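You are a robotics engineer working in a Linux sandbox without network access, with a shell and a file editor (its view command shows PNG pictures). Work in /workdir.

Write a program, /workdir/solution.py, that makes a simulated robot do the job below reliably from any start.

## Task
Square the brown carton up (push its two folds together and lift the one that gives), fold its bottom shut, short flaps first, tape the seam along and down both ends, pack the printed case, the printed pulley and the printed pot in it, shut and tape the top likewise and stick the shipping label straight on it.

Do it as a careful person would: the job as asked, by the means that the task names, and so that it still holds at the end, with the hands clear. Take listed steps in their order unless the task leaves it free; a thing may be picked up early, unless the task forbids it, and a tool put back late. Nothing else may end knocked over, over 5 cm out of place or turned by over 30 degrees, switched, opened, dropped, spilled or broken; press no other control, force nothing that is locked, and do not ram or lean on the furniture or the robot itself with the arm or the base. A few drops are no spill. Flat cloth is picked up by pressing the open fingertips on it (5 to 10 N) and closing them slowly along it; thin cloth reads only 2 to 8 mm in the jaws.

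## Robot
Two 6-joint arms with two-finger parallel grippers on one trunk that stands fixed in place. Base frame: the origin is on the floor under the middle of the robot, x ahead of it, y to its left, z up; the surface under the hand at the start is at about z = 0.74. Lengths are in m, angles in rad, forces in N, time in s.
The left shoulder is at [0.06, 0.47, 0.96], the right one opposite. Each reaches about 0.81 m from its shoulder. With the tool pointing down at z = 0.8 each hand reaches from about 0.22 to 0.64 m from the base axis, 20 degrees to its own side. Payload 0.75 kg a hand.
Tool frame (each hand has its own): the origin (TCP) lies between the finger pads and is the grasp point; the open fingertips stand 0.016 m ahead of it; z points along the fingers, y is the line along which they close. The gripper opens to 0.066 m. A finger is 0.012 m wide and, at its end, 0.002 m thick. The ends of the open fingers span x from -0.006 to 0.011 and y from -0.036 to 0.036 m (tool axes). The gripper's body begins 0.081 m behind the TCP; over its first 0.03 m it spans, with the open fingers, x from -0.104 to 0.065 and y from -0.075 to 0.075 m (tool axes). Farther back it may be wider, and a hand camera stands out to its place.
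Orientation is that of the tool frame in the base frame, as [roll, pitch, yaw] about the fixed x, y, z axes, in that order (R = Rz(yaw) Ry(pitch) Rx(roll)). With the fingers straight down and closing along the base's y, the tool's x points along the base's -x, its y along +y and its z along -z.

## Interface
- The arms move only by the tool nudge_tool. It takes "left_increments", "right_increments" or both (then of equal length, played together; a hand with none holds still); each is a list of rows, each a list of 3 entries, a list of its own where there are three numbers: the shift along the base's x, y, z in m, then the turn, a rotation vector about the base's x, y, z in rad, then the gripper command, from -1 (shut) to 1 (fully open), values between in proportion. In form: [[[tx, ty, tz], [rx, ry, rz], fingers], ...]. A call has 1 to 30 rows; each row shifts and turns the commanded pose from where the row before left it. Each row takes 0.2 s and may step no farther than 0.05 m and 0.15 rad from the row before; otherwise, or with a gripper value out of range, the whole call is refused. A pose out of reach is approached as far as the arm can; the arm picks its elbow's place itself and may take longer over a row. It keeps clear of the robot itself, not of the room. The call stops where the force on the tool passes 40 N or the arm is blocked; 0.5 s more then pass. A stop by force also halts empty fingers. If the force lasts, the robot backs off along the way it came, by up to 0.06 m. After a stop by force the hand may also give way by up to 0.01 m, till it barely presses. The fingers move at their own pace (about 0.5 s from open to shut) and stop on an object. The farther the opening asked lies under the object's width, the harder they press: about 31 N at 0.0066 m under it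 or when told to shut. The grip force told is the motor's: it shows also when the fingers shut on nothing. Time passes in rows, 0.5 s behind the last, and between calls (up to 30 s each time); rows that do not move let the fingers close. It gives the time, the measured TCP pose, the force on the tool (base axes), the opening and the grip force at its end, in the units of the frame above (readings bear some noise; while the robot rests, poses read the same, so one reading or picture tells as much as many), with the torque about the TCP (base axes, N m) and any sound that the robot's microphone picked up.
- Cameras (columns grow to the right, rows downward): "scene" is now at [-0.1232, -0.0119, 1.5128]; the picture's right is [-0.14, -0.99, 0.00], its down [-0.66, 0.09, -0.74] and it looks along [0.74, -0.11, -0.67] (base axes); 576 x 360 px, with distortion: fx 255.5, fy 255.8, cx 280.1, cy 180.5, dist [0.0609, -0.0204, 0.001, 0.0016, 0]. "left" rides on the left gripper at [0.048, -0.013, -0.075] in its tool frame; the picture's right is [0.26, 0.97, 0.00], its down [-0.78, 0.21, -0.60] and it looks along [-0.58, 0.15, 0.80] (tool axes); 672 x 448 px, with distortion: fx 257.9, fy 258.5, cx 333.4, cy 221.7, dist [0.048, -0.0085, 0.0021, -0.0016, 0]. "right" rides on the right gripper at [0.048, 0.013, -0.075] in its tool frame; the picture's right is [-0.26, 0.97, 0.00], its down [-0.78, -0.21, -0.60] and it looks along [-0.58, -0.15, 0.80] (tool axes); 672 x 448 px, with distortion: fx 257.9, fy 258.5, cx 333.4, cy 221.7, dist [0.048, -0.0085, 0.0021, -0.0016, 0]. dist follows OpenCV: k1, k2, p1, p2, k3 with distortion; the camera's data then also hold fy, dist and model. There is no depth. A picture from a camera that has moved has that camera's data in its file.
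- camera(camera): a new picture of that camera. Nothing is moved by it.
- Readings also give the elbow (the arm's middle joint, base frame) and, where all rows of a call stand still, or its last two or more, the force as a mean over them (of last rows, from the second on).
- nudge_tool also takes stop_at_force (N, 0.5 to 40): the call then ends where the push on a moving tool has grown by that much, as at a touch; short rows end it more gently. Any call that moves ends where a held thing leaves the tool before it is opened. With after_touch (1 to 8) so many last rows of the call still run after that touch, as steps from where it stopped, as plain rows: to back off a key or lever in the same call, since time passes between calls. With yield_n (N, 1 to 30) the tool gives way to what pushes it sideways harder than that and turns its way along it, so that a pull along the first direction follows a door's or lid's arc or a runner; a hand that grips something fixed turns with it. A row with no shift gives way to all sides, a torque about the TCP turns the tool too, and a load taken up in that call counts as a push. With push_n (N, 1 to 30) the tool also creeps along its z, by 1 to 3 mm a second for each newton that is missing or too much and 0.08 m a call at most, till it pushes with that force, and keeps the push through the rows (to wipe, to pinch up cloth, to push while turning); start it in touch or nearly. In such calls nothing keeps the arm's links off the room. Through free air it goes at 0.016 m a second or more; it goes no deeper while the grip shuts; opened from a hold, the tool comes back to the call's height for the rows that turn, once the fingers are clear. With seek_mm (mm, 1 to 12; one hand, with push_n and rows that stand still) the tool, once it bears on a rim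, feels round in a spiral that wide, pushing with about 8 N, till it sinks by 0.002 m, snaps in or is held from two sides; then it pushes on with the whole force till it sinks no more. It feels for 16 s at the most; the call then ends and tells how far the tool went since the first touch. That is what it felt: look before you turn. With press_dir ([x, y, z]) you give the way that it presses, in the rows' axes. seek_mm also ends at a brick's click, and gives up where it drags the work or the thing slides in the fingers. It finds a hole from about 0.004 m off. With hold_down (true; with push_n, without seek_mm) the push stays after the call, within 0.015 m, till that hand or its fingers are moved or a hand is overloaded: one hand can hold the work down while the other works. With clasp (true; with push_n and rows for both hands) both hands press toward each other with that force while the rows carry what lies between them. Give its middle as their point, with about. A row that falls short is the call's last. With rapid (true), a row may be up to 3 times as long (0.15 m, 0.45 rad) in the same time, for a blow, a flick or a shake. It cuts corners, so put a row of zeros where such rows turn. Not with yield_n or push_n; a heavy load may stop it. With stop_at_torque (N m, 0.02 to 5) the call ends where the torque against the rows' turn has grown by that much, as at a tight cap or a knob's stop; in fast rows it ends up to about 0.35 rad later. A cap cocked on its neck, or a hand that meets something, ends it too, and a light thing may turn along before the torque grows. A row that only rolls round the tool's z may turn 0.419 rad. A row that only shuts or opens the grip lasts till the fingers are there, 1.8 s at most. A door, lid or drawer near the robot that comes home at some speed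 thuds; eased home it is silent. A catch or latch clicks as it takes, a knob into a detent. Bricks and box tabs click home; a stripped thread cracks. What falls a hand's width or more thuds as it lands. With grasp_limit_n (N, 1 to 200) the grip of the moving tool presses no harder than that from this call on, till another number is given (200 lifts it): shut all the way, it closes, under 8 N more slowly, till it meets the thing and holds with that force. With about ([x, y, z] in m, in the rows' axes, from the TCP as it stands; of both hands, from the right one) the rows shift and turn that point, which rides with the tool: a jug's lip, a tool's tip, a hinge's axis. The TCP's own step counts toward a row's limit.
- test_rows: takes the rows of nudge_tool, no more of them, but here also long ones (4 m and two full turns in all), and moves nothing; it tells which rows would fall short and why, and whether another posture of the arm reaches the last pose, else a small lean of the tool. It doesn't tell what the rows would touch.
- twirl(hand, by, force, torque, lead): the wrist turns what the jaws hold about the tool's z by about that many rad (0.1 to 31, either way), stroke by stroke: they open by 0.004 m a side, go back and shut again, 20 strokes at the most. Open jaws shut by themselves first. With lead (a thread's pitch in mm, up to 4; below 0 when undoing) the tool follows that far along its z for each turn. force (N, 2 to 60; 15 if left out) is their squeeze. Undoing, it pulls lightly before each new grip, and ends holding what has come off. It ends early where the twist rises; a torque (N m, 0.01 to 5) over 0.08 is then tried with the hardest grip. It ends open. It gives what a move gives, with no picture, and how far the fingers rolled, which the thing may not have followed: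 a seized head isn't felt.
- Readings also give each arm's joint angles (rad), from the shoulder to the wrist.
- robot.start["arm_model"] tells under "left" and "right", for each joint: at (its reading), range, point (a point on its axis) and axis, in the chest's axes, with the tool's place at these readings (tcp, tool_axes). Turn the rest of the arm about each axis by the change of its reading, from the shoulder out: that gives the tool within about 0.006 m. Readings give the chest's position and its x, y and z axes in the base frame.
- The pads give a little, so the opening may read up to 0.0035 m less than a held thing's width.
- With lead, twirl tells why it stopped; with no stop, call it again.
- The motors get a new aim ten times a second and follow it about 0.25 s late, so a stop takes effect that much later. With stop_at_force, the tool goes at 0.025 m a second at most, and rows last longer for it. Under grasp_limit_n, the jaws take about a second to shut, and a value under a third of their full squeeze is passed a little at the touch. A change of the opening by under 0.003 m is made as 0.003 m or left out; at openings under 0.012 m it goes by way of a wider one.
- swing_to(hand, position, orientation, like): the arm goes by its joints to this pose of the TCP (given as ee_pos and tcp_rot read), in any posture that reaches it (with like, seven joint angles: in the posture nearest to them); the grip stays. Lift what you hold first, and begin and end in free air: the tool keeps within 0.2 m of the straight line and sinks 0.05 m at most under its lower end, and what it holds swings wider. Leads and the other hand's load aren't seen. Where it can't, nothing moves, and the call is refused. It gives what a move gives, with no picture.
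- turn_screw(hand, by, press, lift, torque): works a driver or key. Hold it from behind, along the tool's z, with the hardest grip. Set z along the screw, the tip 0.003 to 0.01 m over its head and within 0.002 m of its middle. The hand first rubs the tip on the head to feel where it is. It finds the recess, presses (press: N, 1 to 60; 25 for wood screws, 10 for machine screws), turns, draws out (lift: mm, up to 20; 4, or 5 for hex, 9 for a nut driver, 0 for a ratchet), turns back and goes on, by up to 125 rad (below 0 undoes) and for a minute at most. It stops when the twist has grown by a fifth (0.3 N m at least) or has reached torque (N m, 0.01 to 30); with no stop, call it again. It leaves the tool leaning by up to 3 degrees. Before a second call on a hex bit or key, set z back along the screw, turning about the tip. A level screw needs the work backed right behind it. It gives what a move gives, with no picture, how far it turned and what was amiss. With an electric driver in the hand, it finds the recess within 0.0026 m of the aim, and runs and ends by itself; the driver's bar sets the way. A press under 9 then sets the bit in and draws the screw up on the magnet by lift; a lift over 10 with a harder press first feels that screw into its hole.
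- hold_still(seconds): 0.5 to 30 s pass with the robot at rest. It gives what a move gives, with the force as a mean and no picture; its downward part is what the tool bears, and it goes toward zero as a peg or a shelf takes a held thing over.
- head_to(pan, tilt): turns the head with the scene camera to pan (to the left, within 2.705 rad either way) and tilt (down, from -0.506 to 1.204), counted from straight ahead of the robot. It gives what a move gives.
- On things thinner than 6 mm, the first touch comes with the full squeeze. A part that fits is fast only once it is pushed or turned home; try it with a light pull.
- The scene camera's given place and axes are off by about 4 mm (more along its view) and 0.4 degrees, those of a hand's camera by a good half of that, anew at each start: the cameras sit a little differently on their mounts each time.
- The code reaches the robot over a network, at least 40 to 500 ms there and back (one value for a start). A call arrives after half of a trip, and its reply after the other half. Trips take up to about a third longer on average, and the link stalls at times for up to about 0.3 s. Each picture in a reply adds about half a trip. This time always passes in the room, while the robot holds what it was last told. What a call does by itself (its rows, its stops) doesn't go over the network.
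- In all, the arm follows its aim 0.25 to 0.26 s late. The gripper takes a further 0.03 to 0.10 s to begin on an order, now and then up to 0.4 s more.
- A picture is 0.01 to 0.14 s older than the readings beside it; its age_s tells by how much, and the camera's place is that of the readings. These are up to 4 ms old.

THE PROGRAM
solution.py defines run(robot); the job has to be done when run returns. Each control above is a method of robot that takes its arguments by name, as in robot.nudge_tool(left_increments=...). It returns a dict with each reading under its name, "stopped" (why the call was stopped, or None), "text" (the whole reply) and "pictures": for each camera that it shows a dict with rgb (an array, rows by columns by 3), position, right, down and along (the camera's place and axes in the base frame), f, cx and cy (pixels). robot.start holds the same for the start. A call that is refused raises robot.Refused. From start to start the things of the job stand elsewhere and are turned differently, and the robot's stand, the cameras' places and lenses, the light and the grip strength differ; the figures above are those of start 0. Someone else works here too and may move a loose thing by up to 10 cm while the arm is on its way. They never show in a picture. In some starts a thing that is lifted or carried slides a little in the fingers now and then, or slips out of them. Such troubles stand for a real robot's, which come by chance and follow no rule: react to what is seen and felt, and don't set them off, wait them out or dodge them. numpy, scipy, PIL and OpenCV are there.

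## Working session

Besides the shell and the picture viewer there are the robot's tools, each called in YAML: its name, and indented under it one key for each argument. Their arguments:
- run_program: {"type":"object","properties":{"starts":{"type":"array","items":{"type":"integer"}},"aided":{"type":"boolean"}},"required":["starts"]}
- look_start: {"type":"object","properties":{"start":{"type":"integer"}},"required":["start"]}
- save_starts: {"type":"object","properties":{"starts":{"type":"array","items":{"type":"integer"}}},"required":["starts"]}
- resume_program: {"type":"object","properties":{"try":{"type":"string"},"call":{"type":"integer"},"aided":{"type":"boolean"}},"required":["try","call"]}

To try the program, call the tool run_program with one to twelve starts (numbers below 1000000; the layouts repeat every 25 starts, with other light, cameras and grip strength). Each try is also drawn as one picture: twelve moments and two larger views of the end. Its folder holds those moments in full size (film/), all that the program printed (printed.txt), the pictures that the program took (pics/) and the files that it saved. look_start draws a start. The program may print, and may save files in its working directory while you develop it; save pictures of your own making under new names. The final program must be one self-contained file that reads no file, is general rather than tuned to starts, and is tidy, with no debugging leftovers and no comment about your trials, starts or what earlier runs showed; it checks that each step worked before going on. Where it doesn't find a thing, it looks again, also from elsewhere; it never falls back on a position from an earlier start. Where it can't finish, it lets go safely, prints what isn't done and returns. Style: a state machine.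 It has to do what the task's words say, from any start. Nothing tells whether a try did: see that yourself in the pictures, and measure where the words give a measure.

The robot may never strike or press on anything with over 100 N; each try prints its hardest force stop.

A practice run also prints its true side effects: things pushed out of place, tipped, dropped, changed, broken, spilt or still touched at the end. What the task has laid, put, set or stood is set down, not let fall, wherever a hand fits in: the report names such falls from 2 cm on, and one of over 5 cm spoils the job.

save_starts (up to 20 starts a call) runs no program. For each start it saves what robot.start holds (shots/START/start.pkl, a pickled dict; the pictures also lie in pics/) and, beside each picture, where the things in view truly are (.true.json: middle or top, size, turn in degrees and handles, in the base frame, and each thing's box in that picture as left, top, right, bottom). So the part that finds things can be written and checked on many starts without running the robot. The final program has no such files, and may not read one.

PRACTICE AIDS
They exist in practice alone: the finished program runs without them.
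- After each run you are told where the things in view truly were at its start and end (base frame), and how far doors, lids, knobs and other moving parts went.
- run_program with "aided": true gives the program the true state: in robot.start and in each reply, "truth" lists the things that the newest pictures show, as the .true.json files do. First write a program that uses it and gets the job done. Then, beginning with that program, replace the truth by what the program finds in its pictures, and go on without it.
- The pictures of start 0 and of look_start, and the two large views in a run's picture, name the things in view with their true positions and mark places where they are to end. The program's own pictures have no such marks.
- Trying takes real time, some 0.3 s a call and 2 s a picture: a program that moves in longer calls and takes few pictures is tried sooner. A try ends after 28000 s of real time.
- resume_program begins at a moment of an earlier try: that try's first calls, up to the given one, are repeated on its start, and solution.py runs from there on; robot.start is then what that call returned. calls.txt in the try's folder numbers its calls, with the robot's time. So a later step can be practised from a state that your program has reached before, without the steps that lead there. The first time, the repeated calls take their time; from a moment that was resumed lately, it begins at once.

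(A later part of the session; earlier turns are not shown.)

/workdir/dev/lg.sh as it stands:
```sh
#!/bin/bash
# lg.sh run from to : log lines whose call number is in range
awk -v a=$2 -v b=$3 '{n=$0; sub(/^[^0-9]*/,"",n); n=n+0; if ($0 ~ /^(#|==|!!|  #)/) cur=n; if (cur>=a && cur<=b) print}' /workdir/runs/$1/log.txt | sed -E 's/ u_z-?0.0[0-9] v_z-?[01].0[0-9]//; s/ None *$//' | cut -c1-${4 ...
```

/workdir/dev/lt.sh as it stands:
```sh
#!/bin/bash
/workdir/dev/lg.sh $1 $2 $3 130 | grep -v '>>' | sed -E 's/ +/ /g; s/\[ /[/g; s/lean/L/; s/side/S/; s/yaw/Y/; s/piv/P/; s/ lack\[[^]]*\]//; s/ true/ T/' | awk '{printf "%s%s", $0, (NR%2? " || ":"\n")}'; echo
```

```bash
cd /workdir && dev/lt.sh 122_start23 444 486; grep -A3 "FAILED 554\|FAILED 640" runs/122_start24/log.txt runs/122_start23/log.txt | cut -c1-330 | grep FAILED
```

```text
#444 sight [0 0 0] 2.16 0.629 || #445 [-37 12] at[-35 4 14] st-0 T[-41 9 10] L7 S2 Y1 P52 M0.02 w21.6
#446 [-27 12] at[-26 0 15] st-0 T[-32 1 11] L7 S3 Y4 P51 M0.21 w21.6 || #447 [-17 12] at[-17 0 14] st-0 T[-23 2 10] L8 S3 Y3 P51 M0.30 w21.6
#448 sight [0 1 0] 2.16 0.62 || #449 [-7 12] at[-6 0 14] st-1 T[-10 2 11] L8 S3 Y3 P51 M0.31 w21.6
#450 [-42 12] at[-43 -3 15] st-1 T[-50 -2 13] L7 S3 Y4 P51 M-0.01 w21.6 || #451 [-32 12] at[-31 2 14] st-1 T[-38 4 10] L7 S3 Y2 P51 M0.29 w21.6
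#452 [-22 12] at[-22 1 14] st-1 T[-29 2 10] L8 S3 Y3 P51 M0.31 w21.6 || #453 [-12 12] at[-12 -1 14] st-1 T[-18 2 11] L8 S3 Y3 P52 M0.31 w21.6
#454 [-42 12] at[-40 -4 14] st-1 T[-48 -2 10] L7 S3 Y2 P51 M-0.01 w21.6 || #455 [-32 12] at[-35 1 14] st-1 T[-43 3 10] L8 S3 Y3 P51 M0.27 w21.6
#456 [-22 12] at[-23 1 14] st-1 T[-31 2 10] L8 S3 Y6 P52 M0.26 w21.6 || #457 [-12 12] at[-12 0 14] st-1 T[-19 2 11] L9 S3 Y4 P52 M0.25 w21.6
#458 [-2 12] at[-2 0 14] st-1 T[-7 2 11] L9 S3 Y3 P52 M0.22 w21.6 || #459 [8 12] at[9 0 14] st-1 T[4 2 11] L9 S3 Y4 P52 M0.22 w21.6
#460 sight [0 0 0] 2.7 0.625 || #461 [18 12] at[21 2 14] st-0 T[15 3 11] L10 S3 Y3 P51 M0.24 w21.6
#462 [-42 12] at[-42 0 18] st-0 T[-50 4 13] L7 S2 Y1 P52 M-0.08 w21.6 || #463 [-32 12] at[-33 -1 14] st-0 T[-40 2 10] L7 S3 Y2 P52 M0.29 w21.6
#464 [-22 12] at[-23 1 13] st-0 T[-30 2 10] L8 S3 Y3 P52 M0.25 w21.6 || #465 [-12 12] at[-12 0 14] st-0 T[-19 2 11] L9 S3 Y4 P52 M0.32 w21.6
#466 [-42 12] at[-40 -3 15] st-0 T[-48 -1 10] L7 S3 Y2 P52 M-0.07 w21.6 || #467 [-32 12] at[-34 0 13] st-0 T[-43 2 10] L8 S3 Y3 P52 M0.26 w21.6
#468 [-22 12] at[-21 0 14] st-0 T[-27 2 10] L7 S3 Y2 P51 M0.28 w21.6 || #469 [-12 12] at[-12 0 14] st-0 T[-18 2 11] L8 S3 Y3 P52 M0.23 w21.6
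#470 [-2 12] at[-2 1 14] st-0 T[-9 2 11] L9 S3 Y4 P52 rip M0.24 w21.6 || #471 [8 12] at[7 0 14] st-0 T[3 2 11] L9 S3 Y2 P52 M0.23 w21.6
#472 [18 12] at[19 -1 14] st-0 T[14 2 10] L9 S3 Y2 P52 M0.22 w21.6 || #473 [28 12] at[28 0 14] st-0 T[22 2 10] L10 S3 Y1 P52 M0.21 w21.6
#474 sight [0 1 0] 2.16 0.633 || == #474 t=768 tape_second_half
#478 [38 12] at[38 4 10] st-1 T[35 8 12] L10 S2 Y0 P52 M0.17 w21.6 || #479 [3 12] at[4 -1 13] st-1 T[-2 2 14] L9 S2 Y1 P52 M-0.04 w21.6
#480 [13 12] at[15 -1 10] st-1 T[10 3 12] L9 S3 Y2 P52 M0.30 w21.6 || #481 [23 12] at[22 0 9] st-1 T[17 2 10] L9 S3 Y2 P52 M0.33 w21.6
#482 [33 12] at[33 1 10] st-1 T[28 2 10] L10 S3 Y3 P52 M0.27 w21.6 || #483 [43 12] at[45 1 10] st-1 T[44 1 11] L13 S3 Y4 P52 M0.24 w21.6
#484 [3 12] at[2 -4 9] st-1 T[-5 -3 11] L9 S3 Y4 P52 M-0.04 w21.6 || #485 [13 12] at[10 -1 9] st-1 T[5 1 11] L9 S3 Y4 P52 M0.24 w21.6
#486 [23 12] at[23 1 9] st-1 T[18 2 10] L9 S3 Y3 P51 M0.18 w21.6 || 
runs/122_start24/log.txt:!! FAILED 554 lay_label an arm was stopped: stopped in row 4 (right hand): the force on the tool passed its limit at 40 N (the readings are from after the stop) (hand on the other arm); the commanded pose is now the measured one
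runs/122_start24/log.txt-!! FAILED 558 recover an arm was stopped: stopped in row 2 (left hand): the force on the tool passed its limit at 40 N (the readings are from after the stop); the commanded pose is now the measured one
runs/122_start23/log.txt:!! FAILED 640 put_gun an arm was stopped: stopped in row 13 (right hand): the force on the tool passed its limit at 40 N (the readings are from after the stop); the commanded pose is now the measured one
```

View /workdir/runs/122_start24/film.png

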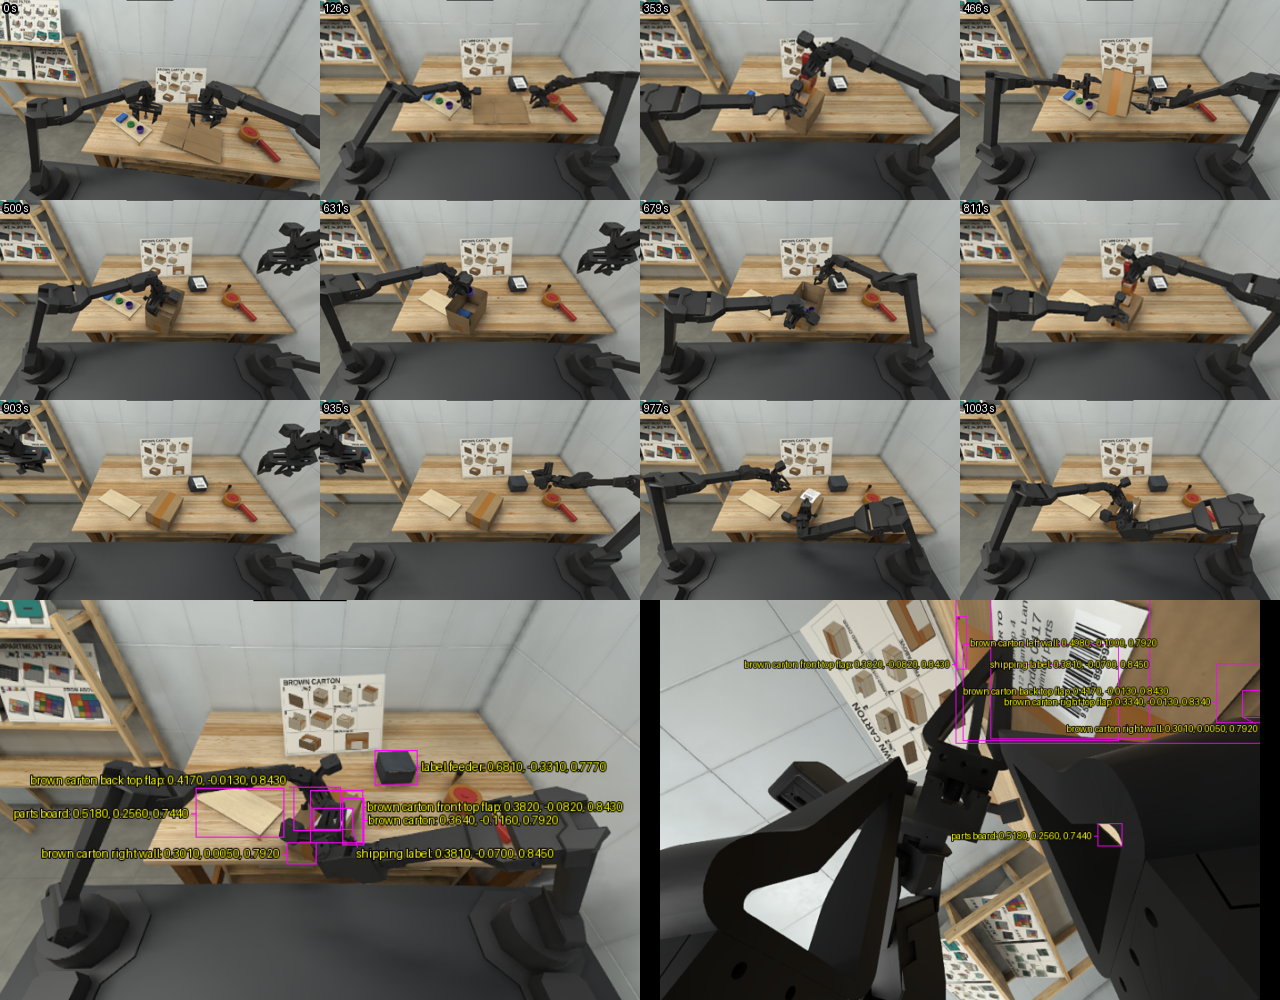

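```bash
cd /workdir && wc -l src/* dev/hooks.py && cat src/h_job.py | sed -n 1,420p
```

```text
    91 src/a_base.py
   336 src/b_arm.py
   137 src/c_view.py
   158 src/d_carton.py
   177 src/e_things.py
    52 src/f_room.py
   317 src/g_paths.py
   847 src/h_job.py
   154 dev/hooks.py
  2269 total


# ---------------------------------------------------------------- the job

# Camera place, the point on the table it looks at (y toward the hand's own side), and roll.
SURVEY = (((0.30, 0.38, 1.08), (0.42, 0.36), 0.0), ((0.44, 0.38, 1.05), (0.55, 0.32), -0.3),
          ((0.44, 0.24, 1.08), (0.44, 0.34), 0.8), ((0.48, 0.32, 1.06), (0.50, 0.18), -1.3),
          ((0.47, 0.17, 1.06), (0.62, 0.08), -0.4), ((0.41, 0.12, 1.06), (0.45, -0.12), -1.3),
          ((0.28, 0.14, 1.07), (0.38, 0.10), 0.1), ((0.30, 0.24, 1.10), (0.55, 0.16), -0.1))


class Job:
    def __init__(self, robot):
        self.body = Body(robot)
        self.room = Room()
        self.carton = None
        self.parts = {}
        self.gun = self.gun_home = self.hold = self.label = None
        self.taped = 0                  # how many of the carton's ends are taped shut
        self.retaped = False            # whether the tape on its upper end had to be laid again
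        self.creased = False            # whether the short flaps of its open end are known to stay down
        self.bound_for = None           # where the carton was last to go
        self.carries = None             # the name of the part in the left hand
        self.unpacked, self.slot_side = list(SLOTS), 1

    def survey(self):
        body = self.body
        for h in HANDS:
            body.swing(h, body.arms[h].resting())
        body.take(body.robot.head_to(pan=0, tilt=0.85))
        views = []
        for stops in zip(SURVEY, SURVEY[4:] + SURVEY[:4]):
            body.go(**{h: surveying(h, *stop) for h, stop in zip(HANDS, stops)})
            views += [(h, body.picture(h)) for h in HANDS]
        body.rest()
        scene = body.picture("scene")
        for camera in HANDS + ("scene",):
            body.gains[camera] = balance([view for h, view in views + [("scene", scene)] if h == camera])
        counts = calibrate(body.arms, views)
        rough, strength = find_flat_carton(scene)
        self.carton, fine = locate([view for _, view in views], rough, 0.018, 3)
        R = about_z(self.carton.yaw - rough.yaw)
        body.head = scene.p, scene.R = self.carton.centre + R @ (scene.p - rough.centre), R @ scene.R
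        self.note("survey", counts, strength, fine, self.carton.centre - rough.centre)
        self.room.front, back = table_limits(scene)
        self.room.put("leaflet", vec(back + 0.1, 0, 0), 0, (0.2, 1.2), 1.0)
        self.note_things(scene)
        return "place_flat"

    def note_things(self, scene):
        """Notes where the things stand that the hands and the carton must keep clear of."""
        room = self.room
        self.gun = find_gun(scene) or self.gun
        if self.gun:
            middle, yaw = self.gun
            room.put("gun handle", middle + about_z(yaw) @ HANDLE, yaw, (0.125, 0.03), TABLE + 0.045)
            room.put("gun roll", middle + about_z(yaw) @ HUB, yaw, (0.1, 0.1), TABLE + 0.058)
            room.put("gun roller", middle + about_z(yaw) @ ROLLER, yaw, (0.04, 0.04), TABLE + 0.058)
        middle, yaw, score = find_feeder(scene)
        self.note("feeder", middle, score, None)
        if score > 0.75:
            self.label = middle, yaw
            room.put("feeder", middle + 0.026 * heading(yaw), yaw, (0.12, 0.12), FEEDER_TOP)
            room.put("label", middle, yaw, LABEL_SIZE, FEEDER_TOP)
        row = [found[0] for found in (find_part(scene, name) for name in PART_SIZES) if found]
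        if len(row) == 3 and "board" not in room.boxes:
            room.put("board", np.mean(row, 0), bearing(row[0] - row[2]), (0.3, 0.13), PART_FOOT)
        for name in self.unpacked:
            self.see_part(scene, name)

    def see_part(self, view, name):
        found = find_part(view, name)
        if found and "board" in self.room.boxes and not self.room.covers("board", found[0]):
            found = find_part(view, name, TABLE)
        if found and self.carton.up > 0 and self.room.beside(self.carton).covers("carton", found[0]):
            return None
        if found:
            self.parts[name] = foot, yaw = found
            self.room.put(name, foot, yaw, PART_SIZES[name], foot[2] + PART_SIZES[name][2])
        return found

    def reach(self, moves, shifts=np.zeros((1, 3)), most=1.0):
        """1 where the arms can follow these (hand, path) pairs with ease, below 0 where not at all."""
        ease = np.full(len(shifts), most)
        for hand, path in moves:
            left = ease > -0.3
            ease[left] = np.minimum(ease[left], self.body.arms[hand].margins(path, shifts[left]).max(0) / 0.2)
        return ease

    def choose_place(self, plan, near, yaws, options=(None,), check=lambda carton: 1):
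        """The best place for a piece of work, as near to a given one as is easy: (carton, option, ease)."""
        places = grid(vec(0.44, -0.02, 0), X, Y, (0.24, 0.36), 0.01).reshape(-1, 3)
        found = []
        for yaw, (rank, option) in itertools.product([near.yaw, *rad(yaws)], enumerate(options)):
            carton = near.but(yaw=yaw)
            points, moves = plan(carton, option)
            away = np.vstack([places - near.foot * LEVEL, np.zeros(3)])
            on_table = (points[:, 0].min() + np.ptp(points[:, 0]) / 4 + away[:, 0] - self.room.front) / 0.03
            ease = np.minimum(self.reach(moves, away, 2.0), on_table)
            away, ease = away[ease > -0.25], ease[ease > -0.25]
            points = np.vstack([points] + [gripper_points(path) for _, path in moves])
            ease = np.minimum(ease, self.room.clearance(points, away) / 0.015)
            way = norm(away, axis=1) + 0.15 * abs(wrap(yaw - near.yaw))
            price = 1.5 * way + 0.55 * (near is self.carton) * (way > 0) + 0.03 * rank - 0.1 * np.clip(ease - 1, 0, 1)
            ease = np.minimum(ease, 1)
            found += [(ease[k], price[k], carton.centre + away[k], yaw, option) for k in np.flatnonzero(ease > -0.4)]
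        best, most = None, -np.inf
        for ease, price, place, yaw, option in sorted(found, key=lambda f: f[1] - f[0])[:400]:
            if ease - price > most:
                carton = near.but(place=place, yaw=yaw)
                ease = min(ease, check(carton))
                if ease > -0.4 and ease - price > most:
                    best, most = (carton, option, ease), ease - price
        if not best:
            raise Failed("there is no place for the carton within reach")
        return best

    def drag_way(self, goal):
        """The places that the carton passes on its way to a goal, and the ease of that way."""
        now = self.carton
        if self.is_at(goal):
            return [], 1
        ways, paths = [], towing_paths if now.up and self.taped <= (now.up > 0) else drag_paths
        for aside in (np.zeros(3), -0.03 * X, 0.04 * Y - 0.02 * X, 0.04 * Y, -0.03 * Y):
            stops = [now.but(place=now.centre + (goal.centre - now.centre) * f + aside * min(1, 4 * f, 4 - 4 * f),
                             yaw=now.yaw + wrap(goal.yaw - now.yaw) * f) for f in np.linspace(0, 1, 9)]
            ease = min(1, self.room.clearance(np.vstack([c.outline() for c in stops[1:]])) / 0.01 + 0.7)
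            ways.append((stops, min(ease, *self.reach(paths(stops).items())) if ease > 0 else ease))
            if ways[-1][1] >= 1:
                break
        return strongest(ways)

    def plan_opening(self):
        """A place to open the carton, and how far it may slide there."""
        return self.choose_place(opening, self.carton, np.arange(-125, -80, 6), (0.1, 0.07, 0.13),
                                 lambda flat: self.drag_way(flat)[1])

    def plan_closing(self, near, check):
        return self.choose_place(closing, near, np.arange(-45, -9, 5), check=check)

    def plan_packing(self, near, check=lambda carton: 1):
        return self.choose_place(packing, near, np.arange(-65, 0, 10), (1, -1), lambda carton: min(
            check(carton), *(self.pick_way(name, carton)[1] + 0.5 for name in self.unpacked)))

    def pick_way(self, name, carton):
        """The best way for the left hand to lean at a part, as (direction, degrees), and its ease."""
        place, yaw = self.parts[name]
        if name != "case":
            yaw = bearing(from_shoulder("left", place))
        room = self.room.beside(carton)
        best = None, -np.inf
        for angle, lean in itertools.product((0, 180) if name == "case" else (0, 30, -30, 60, -60, 90, -90), (25, 15, 35)):
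            way, price = (heading(yaw + rad(angle)), lean), abs(lean - 25) / 30
            if 1 - price > best[1]:
                path = picking_path(name, place, *way, self.slot_side)
                ease = min(room.clearance(gripper_points(path), but=(name, "board")) / 0.01,
                           *self.reach([("left", path)]))
                best = strongest([best, (way, ease - price)])
        return best

    def plan_labelling(self):
        """The way to take the label, as (grasp, pitch), and a place for the carton that suits it."""
        def ease(way, room):
            points = gripper_points(densify(peeling_path(self.label, *way)))
            return min(room.clearance(points, but=("label", "feeder", "leaflet")), points[:, 2].min() - TABLE) / 0.015

        def worth(way):
            free = min(ease(way, self.room), *self.reach([("right", peeling_path(self.label, *way))]))
            stays = min(ease(way, self.room.beside(self.carton)), *self.reach(labelling(self.carton, way[0])[1]))
            return free + 0.4 * max(stays, 0) - 0.01 * way[1] - 0.003 * abs(way[0][0] - 25)

        way = max(itertools.product(itertools.product((15, 25, 35, 45), (1, -1)), (18, 25, 33, 42)), key=worth)
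        return way, self.choose_place(
            labelling, self.carton, np.arange(-40, 11, 10), way[:1],
            lambda carton: min(ease(way, self.room.beside(carton)), self.drag_way(carton)[1]))[0]

    def see_carton(self, *guesses, shears=(0,), enough=0.34):
        """Finds the carton, shaped like one of the guesses: near them, else farther off."""
        views, found = [self.body.picture("scene")], []
        for reach, swing in ((0.035, 10), (0.14, 40)):
            found += [locate(views, guess, reach, swing, shears) for guess in guesses or [self.carton]]
            carton, strength = strongest(found)
            self.note("see", carton, strength)
            if strength > enough:
                break
        if strength < 0.34:
            raise Failed("the carton is not to be seen as it should be")
        self.carton, self.bound_for = carton, None
        return carton

    def check_carton(self):
        """A last look, past the hands, before they close in."""
        views = [self.body.picture("scene")]
        near, strength = locate(views, self.carton, 0.009, 4)
        self.note("check", near.centre - self.carton.centre, deg(near.yaw - self.carton.yaw), strength)
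        if strength < 0.4:
            far, more = locate(views, self.carton, 0.12, 30)
            self.note("far", far.centre - self.carton.centre, deg(far.yaw - self.carton.yaw), more)
            if more > strength + 0.04:
                self.carton = far
                raise Failed("the carton has been moved")

    def drag(self, goal):
        """Slides the flat or the sealed carton to a place, under the fingertips of both hands."""
        body, stops = self.body, self.drag_way(goal)[0]
        above, on = drag_paths(stops, 0.028), drag_paths(stops, -0.009)
        body.go(grip=dict(left=-1, right=-1), **{h: [shifted(above[h][0], 0.06 * Z)] + on[h] for h in HANDS})
        body.move(**{h: above[h][0] for h in HANDS})
        body.settle(*HANDS)
        self.check_carton()
        body.move(**{h: on[h][0] for h in HANDS}, step=0.012)
        body.move(**on, step=0.012)
        body.move(**{h: above[h][-1] for h in HANDS})
        body.rest()
        self.see_carton(goal, stops[0])

    def place_flat(self):
        goal, self.slide, ease = self.plan_opening()
        self.note("goal", goal, self.slide, ease)
        if self.is_at(goal):
            return "open_up"
        self.drag(goal)
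        return "open_up" if self.is_at(goal, 0.012) else "place_flat"

    def is_at(self, goal, within=1e-6):
        return norm(goal.centre - self.carton.centre) + 0.1 * abs(wrap(goal.yaw - self.carton.yaw)) < within

    def open_up(self):
        """Pushes the folds together, lifts the right one, and goes well past square, for the card springs back."""
        body, arm, u, slide = self.body, self.body.arms["right"], self.carton.u, self.slide
        carton = self.carton.but(place=self.carton.centre - 0.012 * u)
        rise = dict(left=0.0, right=0.0)

        def poses(hand, *stages):
            return [shifted(fold_poses(carton, slide, *stage)[hand], rise[hand] * Z) for stage in stages]

        def height(hand, stage):
            return (body.where(hand)[0] - poses(hand, stage)[0][0])[2]

        now = carton.shear
        body.go(grip=dict(left=0.2, right=0.2), **dict(opening(carton, slide)[1][:2]))
        body.move(left=poses("left", (now, 0, 0.025)), right=poses("right", (now, 0.04, 0.025)))
        body.settle(*HANDS)
        self.check_carton()
        body.move(left=poses("left", (now, 0, 0.004)), right=poses("right", (now, 0.04)), step=0.006)
        body.touch(*HANDS[:1 + (now < 8)])
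        rise["left"] = height("left", (now,))
        feel(self, "touch")
        rise["right"] = height("right", (now,)) + 0.004 if now < 8 else 0
        change = 0.0
        for attempt in range(8):
            for gap in (0.03, 0.022, 0.014, 0.008)[attempt > 0:]:
                body.move(right=poses("right", (now, gap)), step=0.005)
                feel(self, gap, ["right"])
                arm.trim = arm.trim + 0.5 * (arm.goal - arm.q) * (gap > 0.01)
            body.move(right=poses("right", (now, -0.002)), step=0.008)
            feel(self, "in")
            if now > 15:
                break
            body.press(left=5 * u - 2 * Z, right=-11 * u)
            flat = self.span()
            feel(self, "press")
            body.move(right=poses("right", (10,), (20,)) + [shifted(poses("right", (30,))[0], -slide / 6 * u)],
                      step=0.008, push=dict(right=-9 * u))
            given = flat - self.span()
            feel(self, "given %.4f" % given)
            if 0.006 < given < 0.02:
                break
            # pushed too low, the carton rises flat; too high, the fingers slip over its fold
            body.move(right=poses("right", (7, 0, 0.003)), step=0.012)
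            body.move(right=poses("right", (now, 0.025, 0.012)), step=0.012, push=dict(right=0 * u))
            need = 1 if given < 0.006 else -1
            change = need * (0.001 if need * change < 0 else 0.002)
            rise["right"] += change
        else:
            raise Failed("the carton does not give")
        rise["left"] += 0.001
        body.move(left=poses("left", (30,)), right=poses("right", (30,)), push=dict(left=7 * u))
        for shear, force, down in ((45, 7, 1), (65, 5, 1), (85, 4, 3)):
            if shear > now:
                body.move(**{h: poses(h, (shear,)) for h in HANDS}, step=0.012,
                          push=dict(left=(force + 2) * u, right=-force * u - down * Z))
                feel(self, shear)
        body.move(left=poses("left", (85, 0.03, 0.015), (85, 0.1, 0.1)), push=dict(left=0 * u))
        feel(self, "away")
        for shear in (100, 115, 125, 135):
            body.move(right=poses("right", (shear,)), step=0.012, push=dict(right=-2 * u - 3 * Z))
            feel(self, shear, ["right"])
        body.move(right=poses("right", (120,), (105,), (90,), (80, 0.01), (80, 0.03, 0.1)), step=0.015,
                  push=dict(right=0 * u))
        feel(self, "off", ["right"])
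        body.rest()
        if self.see_carton(opened(carton, slide, 85), shears=(-20, -10, 0, 10)).shear < 68:
            raise Failed("the carton has sprung back")
        return "stand_up"

    def stand_up(self):
        body = self.body
        goal = self.plan_closing(Carton((0.39, -0.06), rad(-30), -1, self.carton.shear),
                                 lambda carton: self.room.clearance(shape(carton)) / 0.015 - 1)[0]
        self.note("goal", goal)
        self.bound_for, path = goal, stand_path(self.carton, goal)
        body.go(grip=dict(left=0.6), left=path)
        body.move(left=path[1])
        body.settle("left")
        self.check_carton()
        body.move(left=path[2], step=0.015)
        body.grip(left=-1)
        feel(self, body.width("left"), ["left"])
        if body.width("left") < 0.001:
            raise Failed("the flap is not in the fingers")
        for pose in path[3:]:
            body.move(left=pose, step=0.015, angle=0.08)
            feel(self, "lift", ["left"])
        body.grip(left=0)
        self.carton = goal
        self.back_off("left")
        self.see_carton(shears=(-6, 0, 6))
        return "place_open"

    def place_open(self):
        """Tows the standing carton by a flap to where the next piece of work can be done."""
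        body = self.body
        packs = self.carton.up > 0 and self.unpacked
        goal, option, ease = (self.plan_packing if packs else self.plan_closing)(
            self.carton, lambda carton: self.drag_way(carton)[1] + 0.5)
        self.slot_side = option or self.slot_side
        stops = self.drag_way(goal)[0]
        self.note("goal", goal, ease)
        if stops:
            path = towing_paths(stops)["left"]
            body.go(grip=dict(left=1), left=[shifted(path[0], 0.075 * Z + 0.03 * self.carton.n)] + path)
            body.move(left=shifted(path[0], 0.045 * Z))
            body.settle("left")
            self.check_carton()
            body.move(left=path[0], step=0.012)
            body.grip(left=-1)
            if body.width("left") < 0.001:
                raise Failed("the flap is not in the fingers")
            body.move(left=[shifted(pose, 0.003 * Z) for pose in path], step=0.015)
            body.grip(left=0)
            self.carton = goal
            self.back_off("left")
            self.see_carton(shears=(-6, 0, 6))
            if not self.is_at(goal, 0.015):
                return "place_open"
        return "seek_part" if packs else "fold_short"

    def fold_short(self):
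        """Folds the short flaps in and pinches them against their walls, so that they stay down."""
        body = self.body
        paths = short_flap_paths(self.carton)
        body.go(grip=dict(left=1, right=1), **paths)
        body.move(**{h: paths[h][1] for h in HANDS})
        body.settle(*HANDS)
        self.check_carton()
        for k in (2, 4, 6):
            body.move(**{h: paths[h][k:k + 2] for h in HANDS}, step=0.012)
            feel(self, k)
        body.grip(left=-1, right=-1)
        feel(self, "%.4f %.4f" % (body.width("left"), body.width("right")))
        self.creased = all(0.005 < body.width(h) < 0.012 for h in HANDS)
        body.grip(left=1, right=1)
        body.move(**{h: shifted(paths[h][-1], 0.13 * Z) for h in HANDS}, step=0.015)
        if not self.creased:
            raise Failed("a short flap has not gone down")
        body.rest()
        self.see_carton(self.carton.folded(90, 0).but(shear=90), shears=(-4, 0, 4))
        return "fold_long"

    def fold_long(self):
        body = self.body
        (_, stop), (_, far), (_, near), (_, both) = long_flap_paths(self.carton)
        body.go(grip=dict(left=-1, right=1), left=far + both, right=stop + near)
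        body.move(left=far[1], right=stop[1])
        body.settle(*HANDS)
        self.check_carton()
        body.move(right=stop[2], step=0.012)
        body.move(left=far[2:4], step=0.012)
        feel(self, "far")
        body.move(left=far[4:], step=0.012, push=dict(left=-9 * Z))
        feel(self, "far")
        body.move(right=near[:2])
        body.move(right=near[2], step=0.012, push=dict(left=-12 * Z - 4 * self.carton.n))
        body.move(right=near[3], step=0.012)
        feel(self, "near")
        body.move(right=near[4:6], step=0.012, push=dict(left=-9 * Z, right=-11 * Z))
        feel(self, "near")
        body.move(left=both[0], push=dict(left=0 * Z))
        body.move(left=both[1], grip=dict(left=1))
        body.move(left=both[2], step=0.012, push=dict(left=-14 * Z))
        feel(self, "both")
        body.move(right=near[6:], push=dict(right=0 * Z))
        body.rest("right")
        feel(self, "held")
        self.see_carton(self.carton.folded(90, 90))
        return "take_gun"

    def take_gun(self):
        body, arm = self.body, self.body.arms["right"]
        self.gun = find_gun(body.picture("scene")) or self.gun
        body.go(grip=dict(right=1), right=gun_path(self.gun))
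        self.roll_side = np.sign(arm.goal[5])
        for attempt in range(5):
            found = find_handle(body.picture("right"), self.gun[1])
            self.note("gun", found and found[0] - self.gun[0], found and deg(found[1]), body.robot.T["red tape gun"]["centre"], body.robot.T["red tape gun"]["yaw"], None)
            if not found or norm(found[0] - self.gun[0]) > 0.04:
                raise Failed("the tape gun is not under the hand")
            if attempt and norm((found[0] - self.gun[0])[:2]) < 0.008:
                break
            self.gun = found
            path = gun_path(self.gun, self.roll_side)
            body.move(right=path[1])
            body.settle("right")
        self.gun_home = self.gun_home or self.gun
        body.move(right=path[2], step=0.012)
        body.grip(right=-1, squeeze=14)
        self.note("gun width", body.width("right"), body.reply["right_grasp_force"], None)
        if not 0.018 < body.width("right") < 0.04:
            raise Failed("the tape gun is not in the fingers")
```

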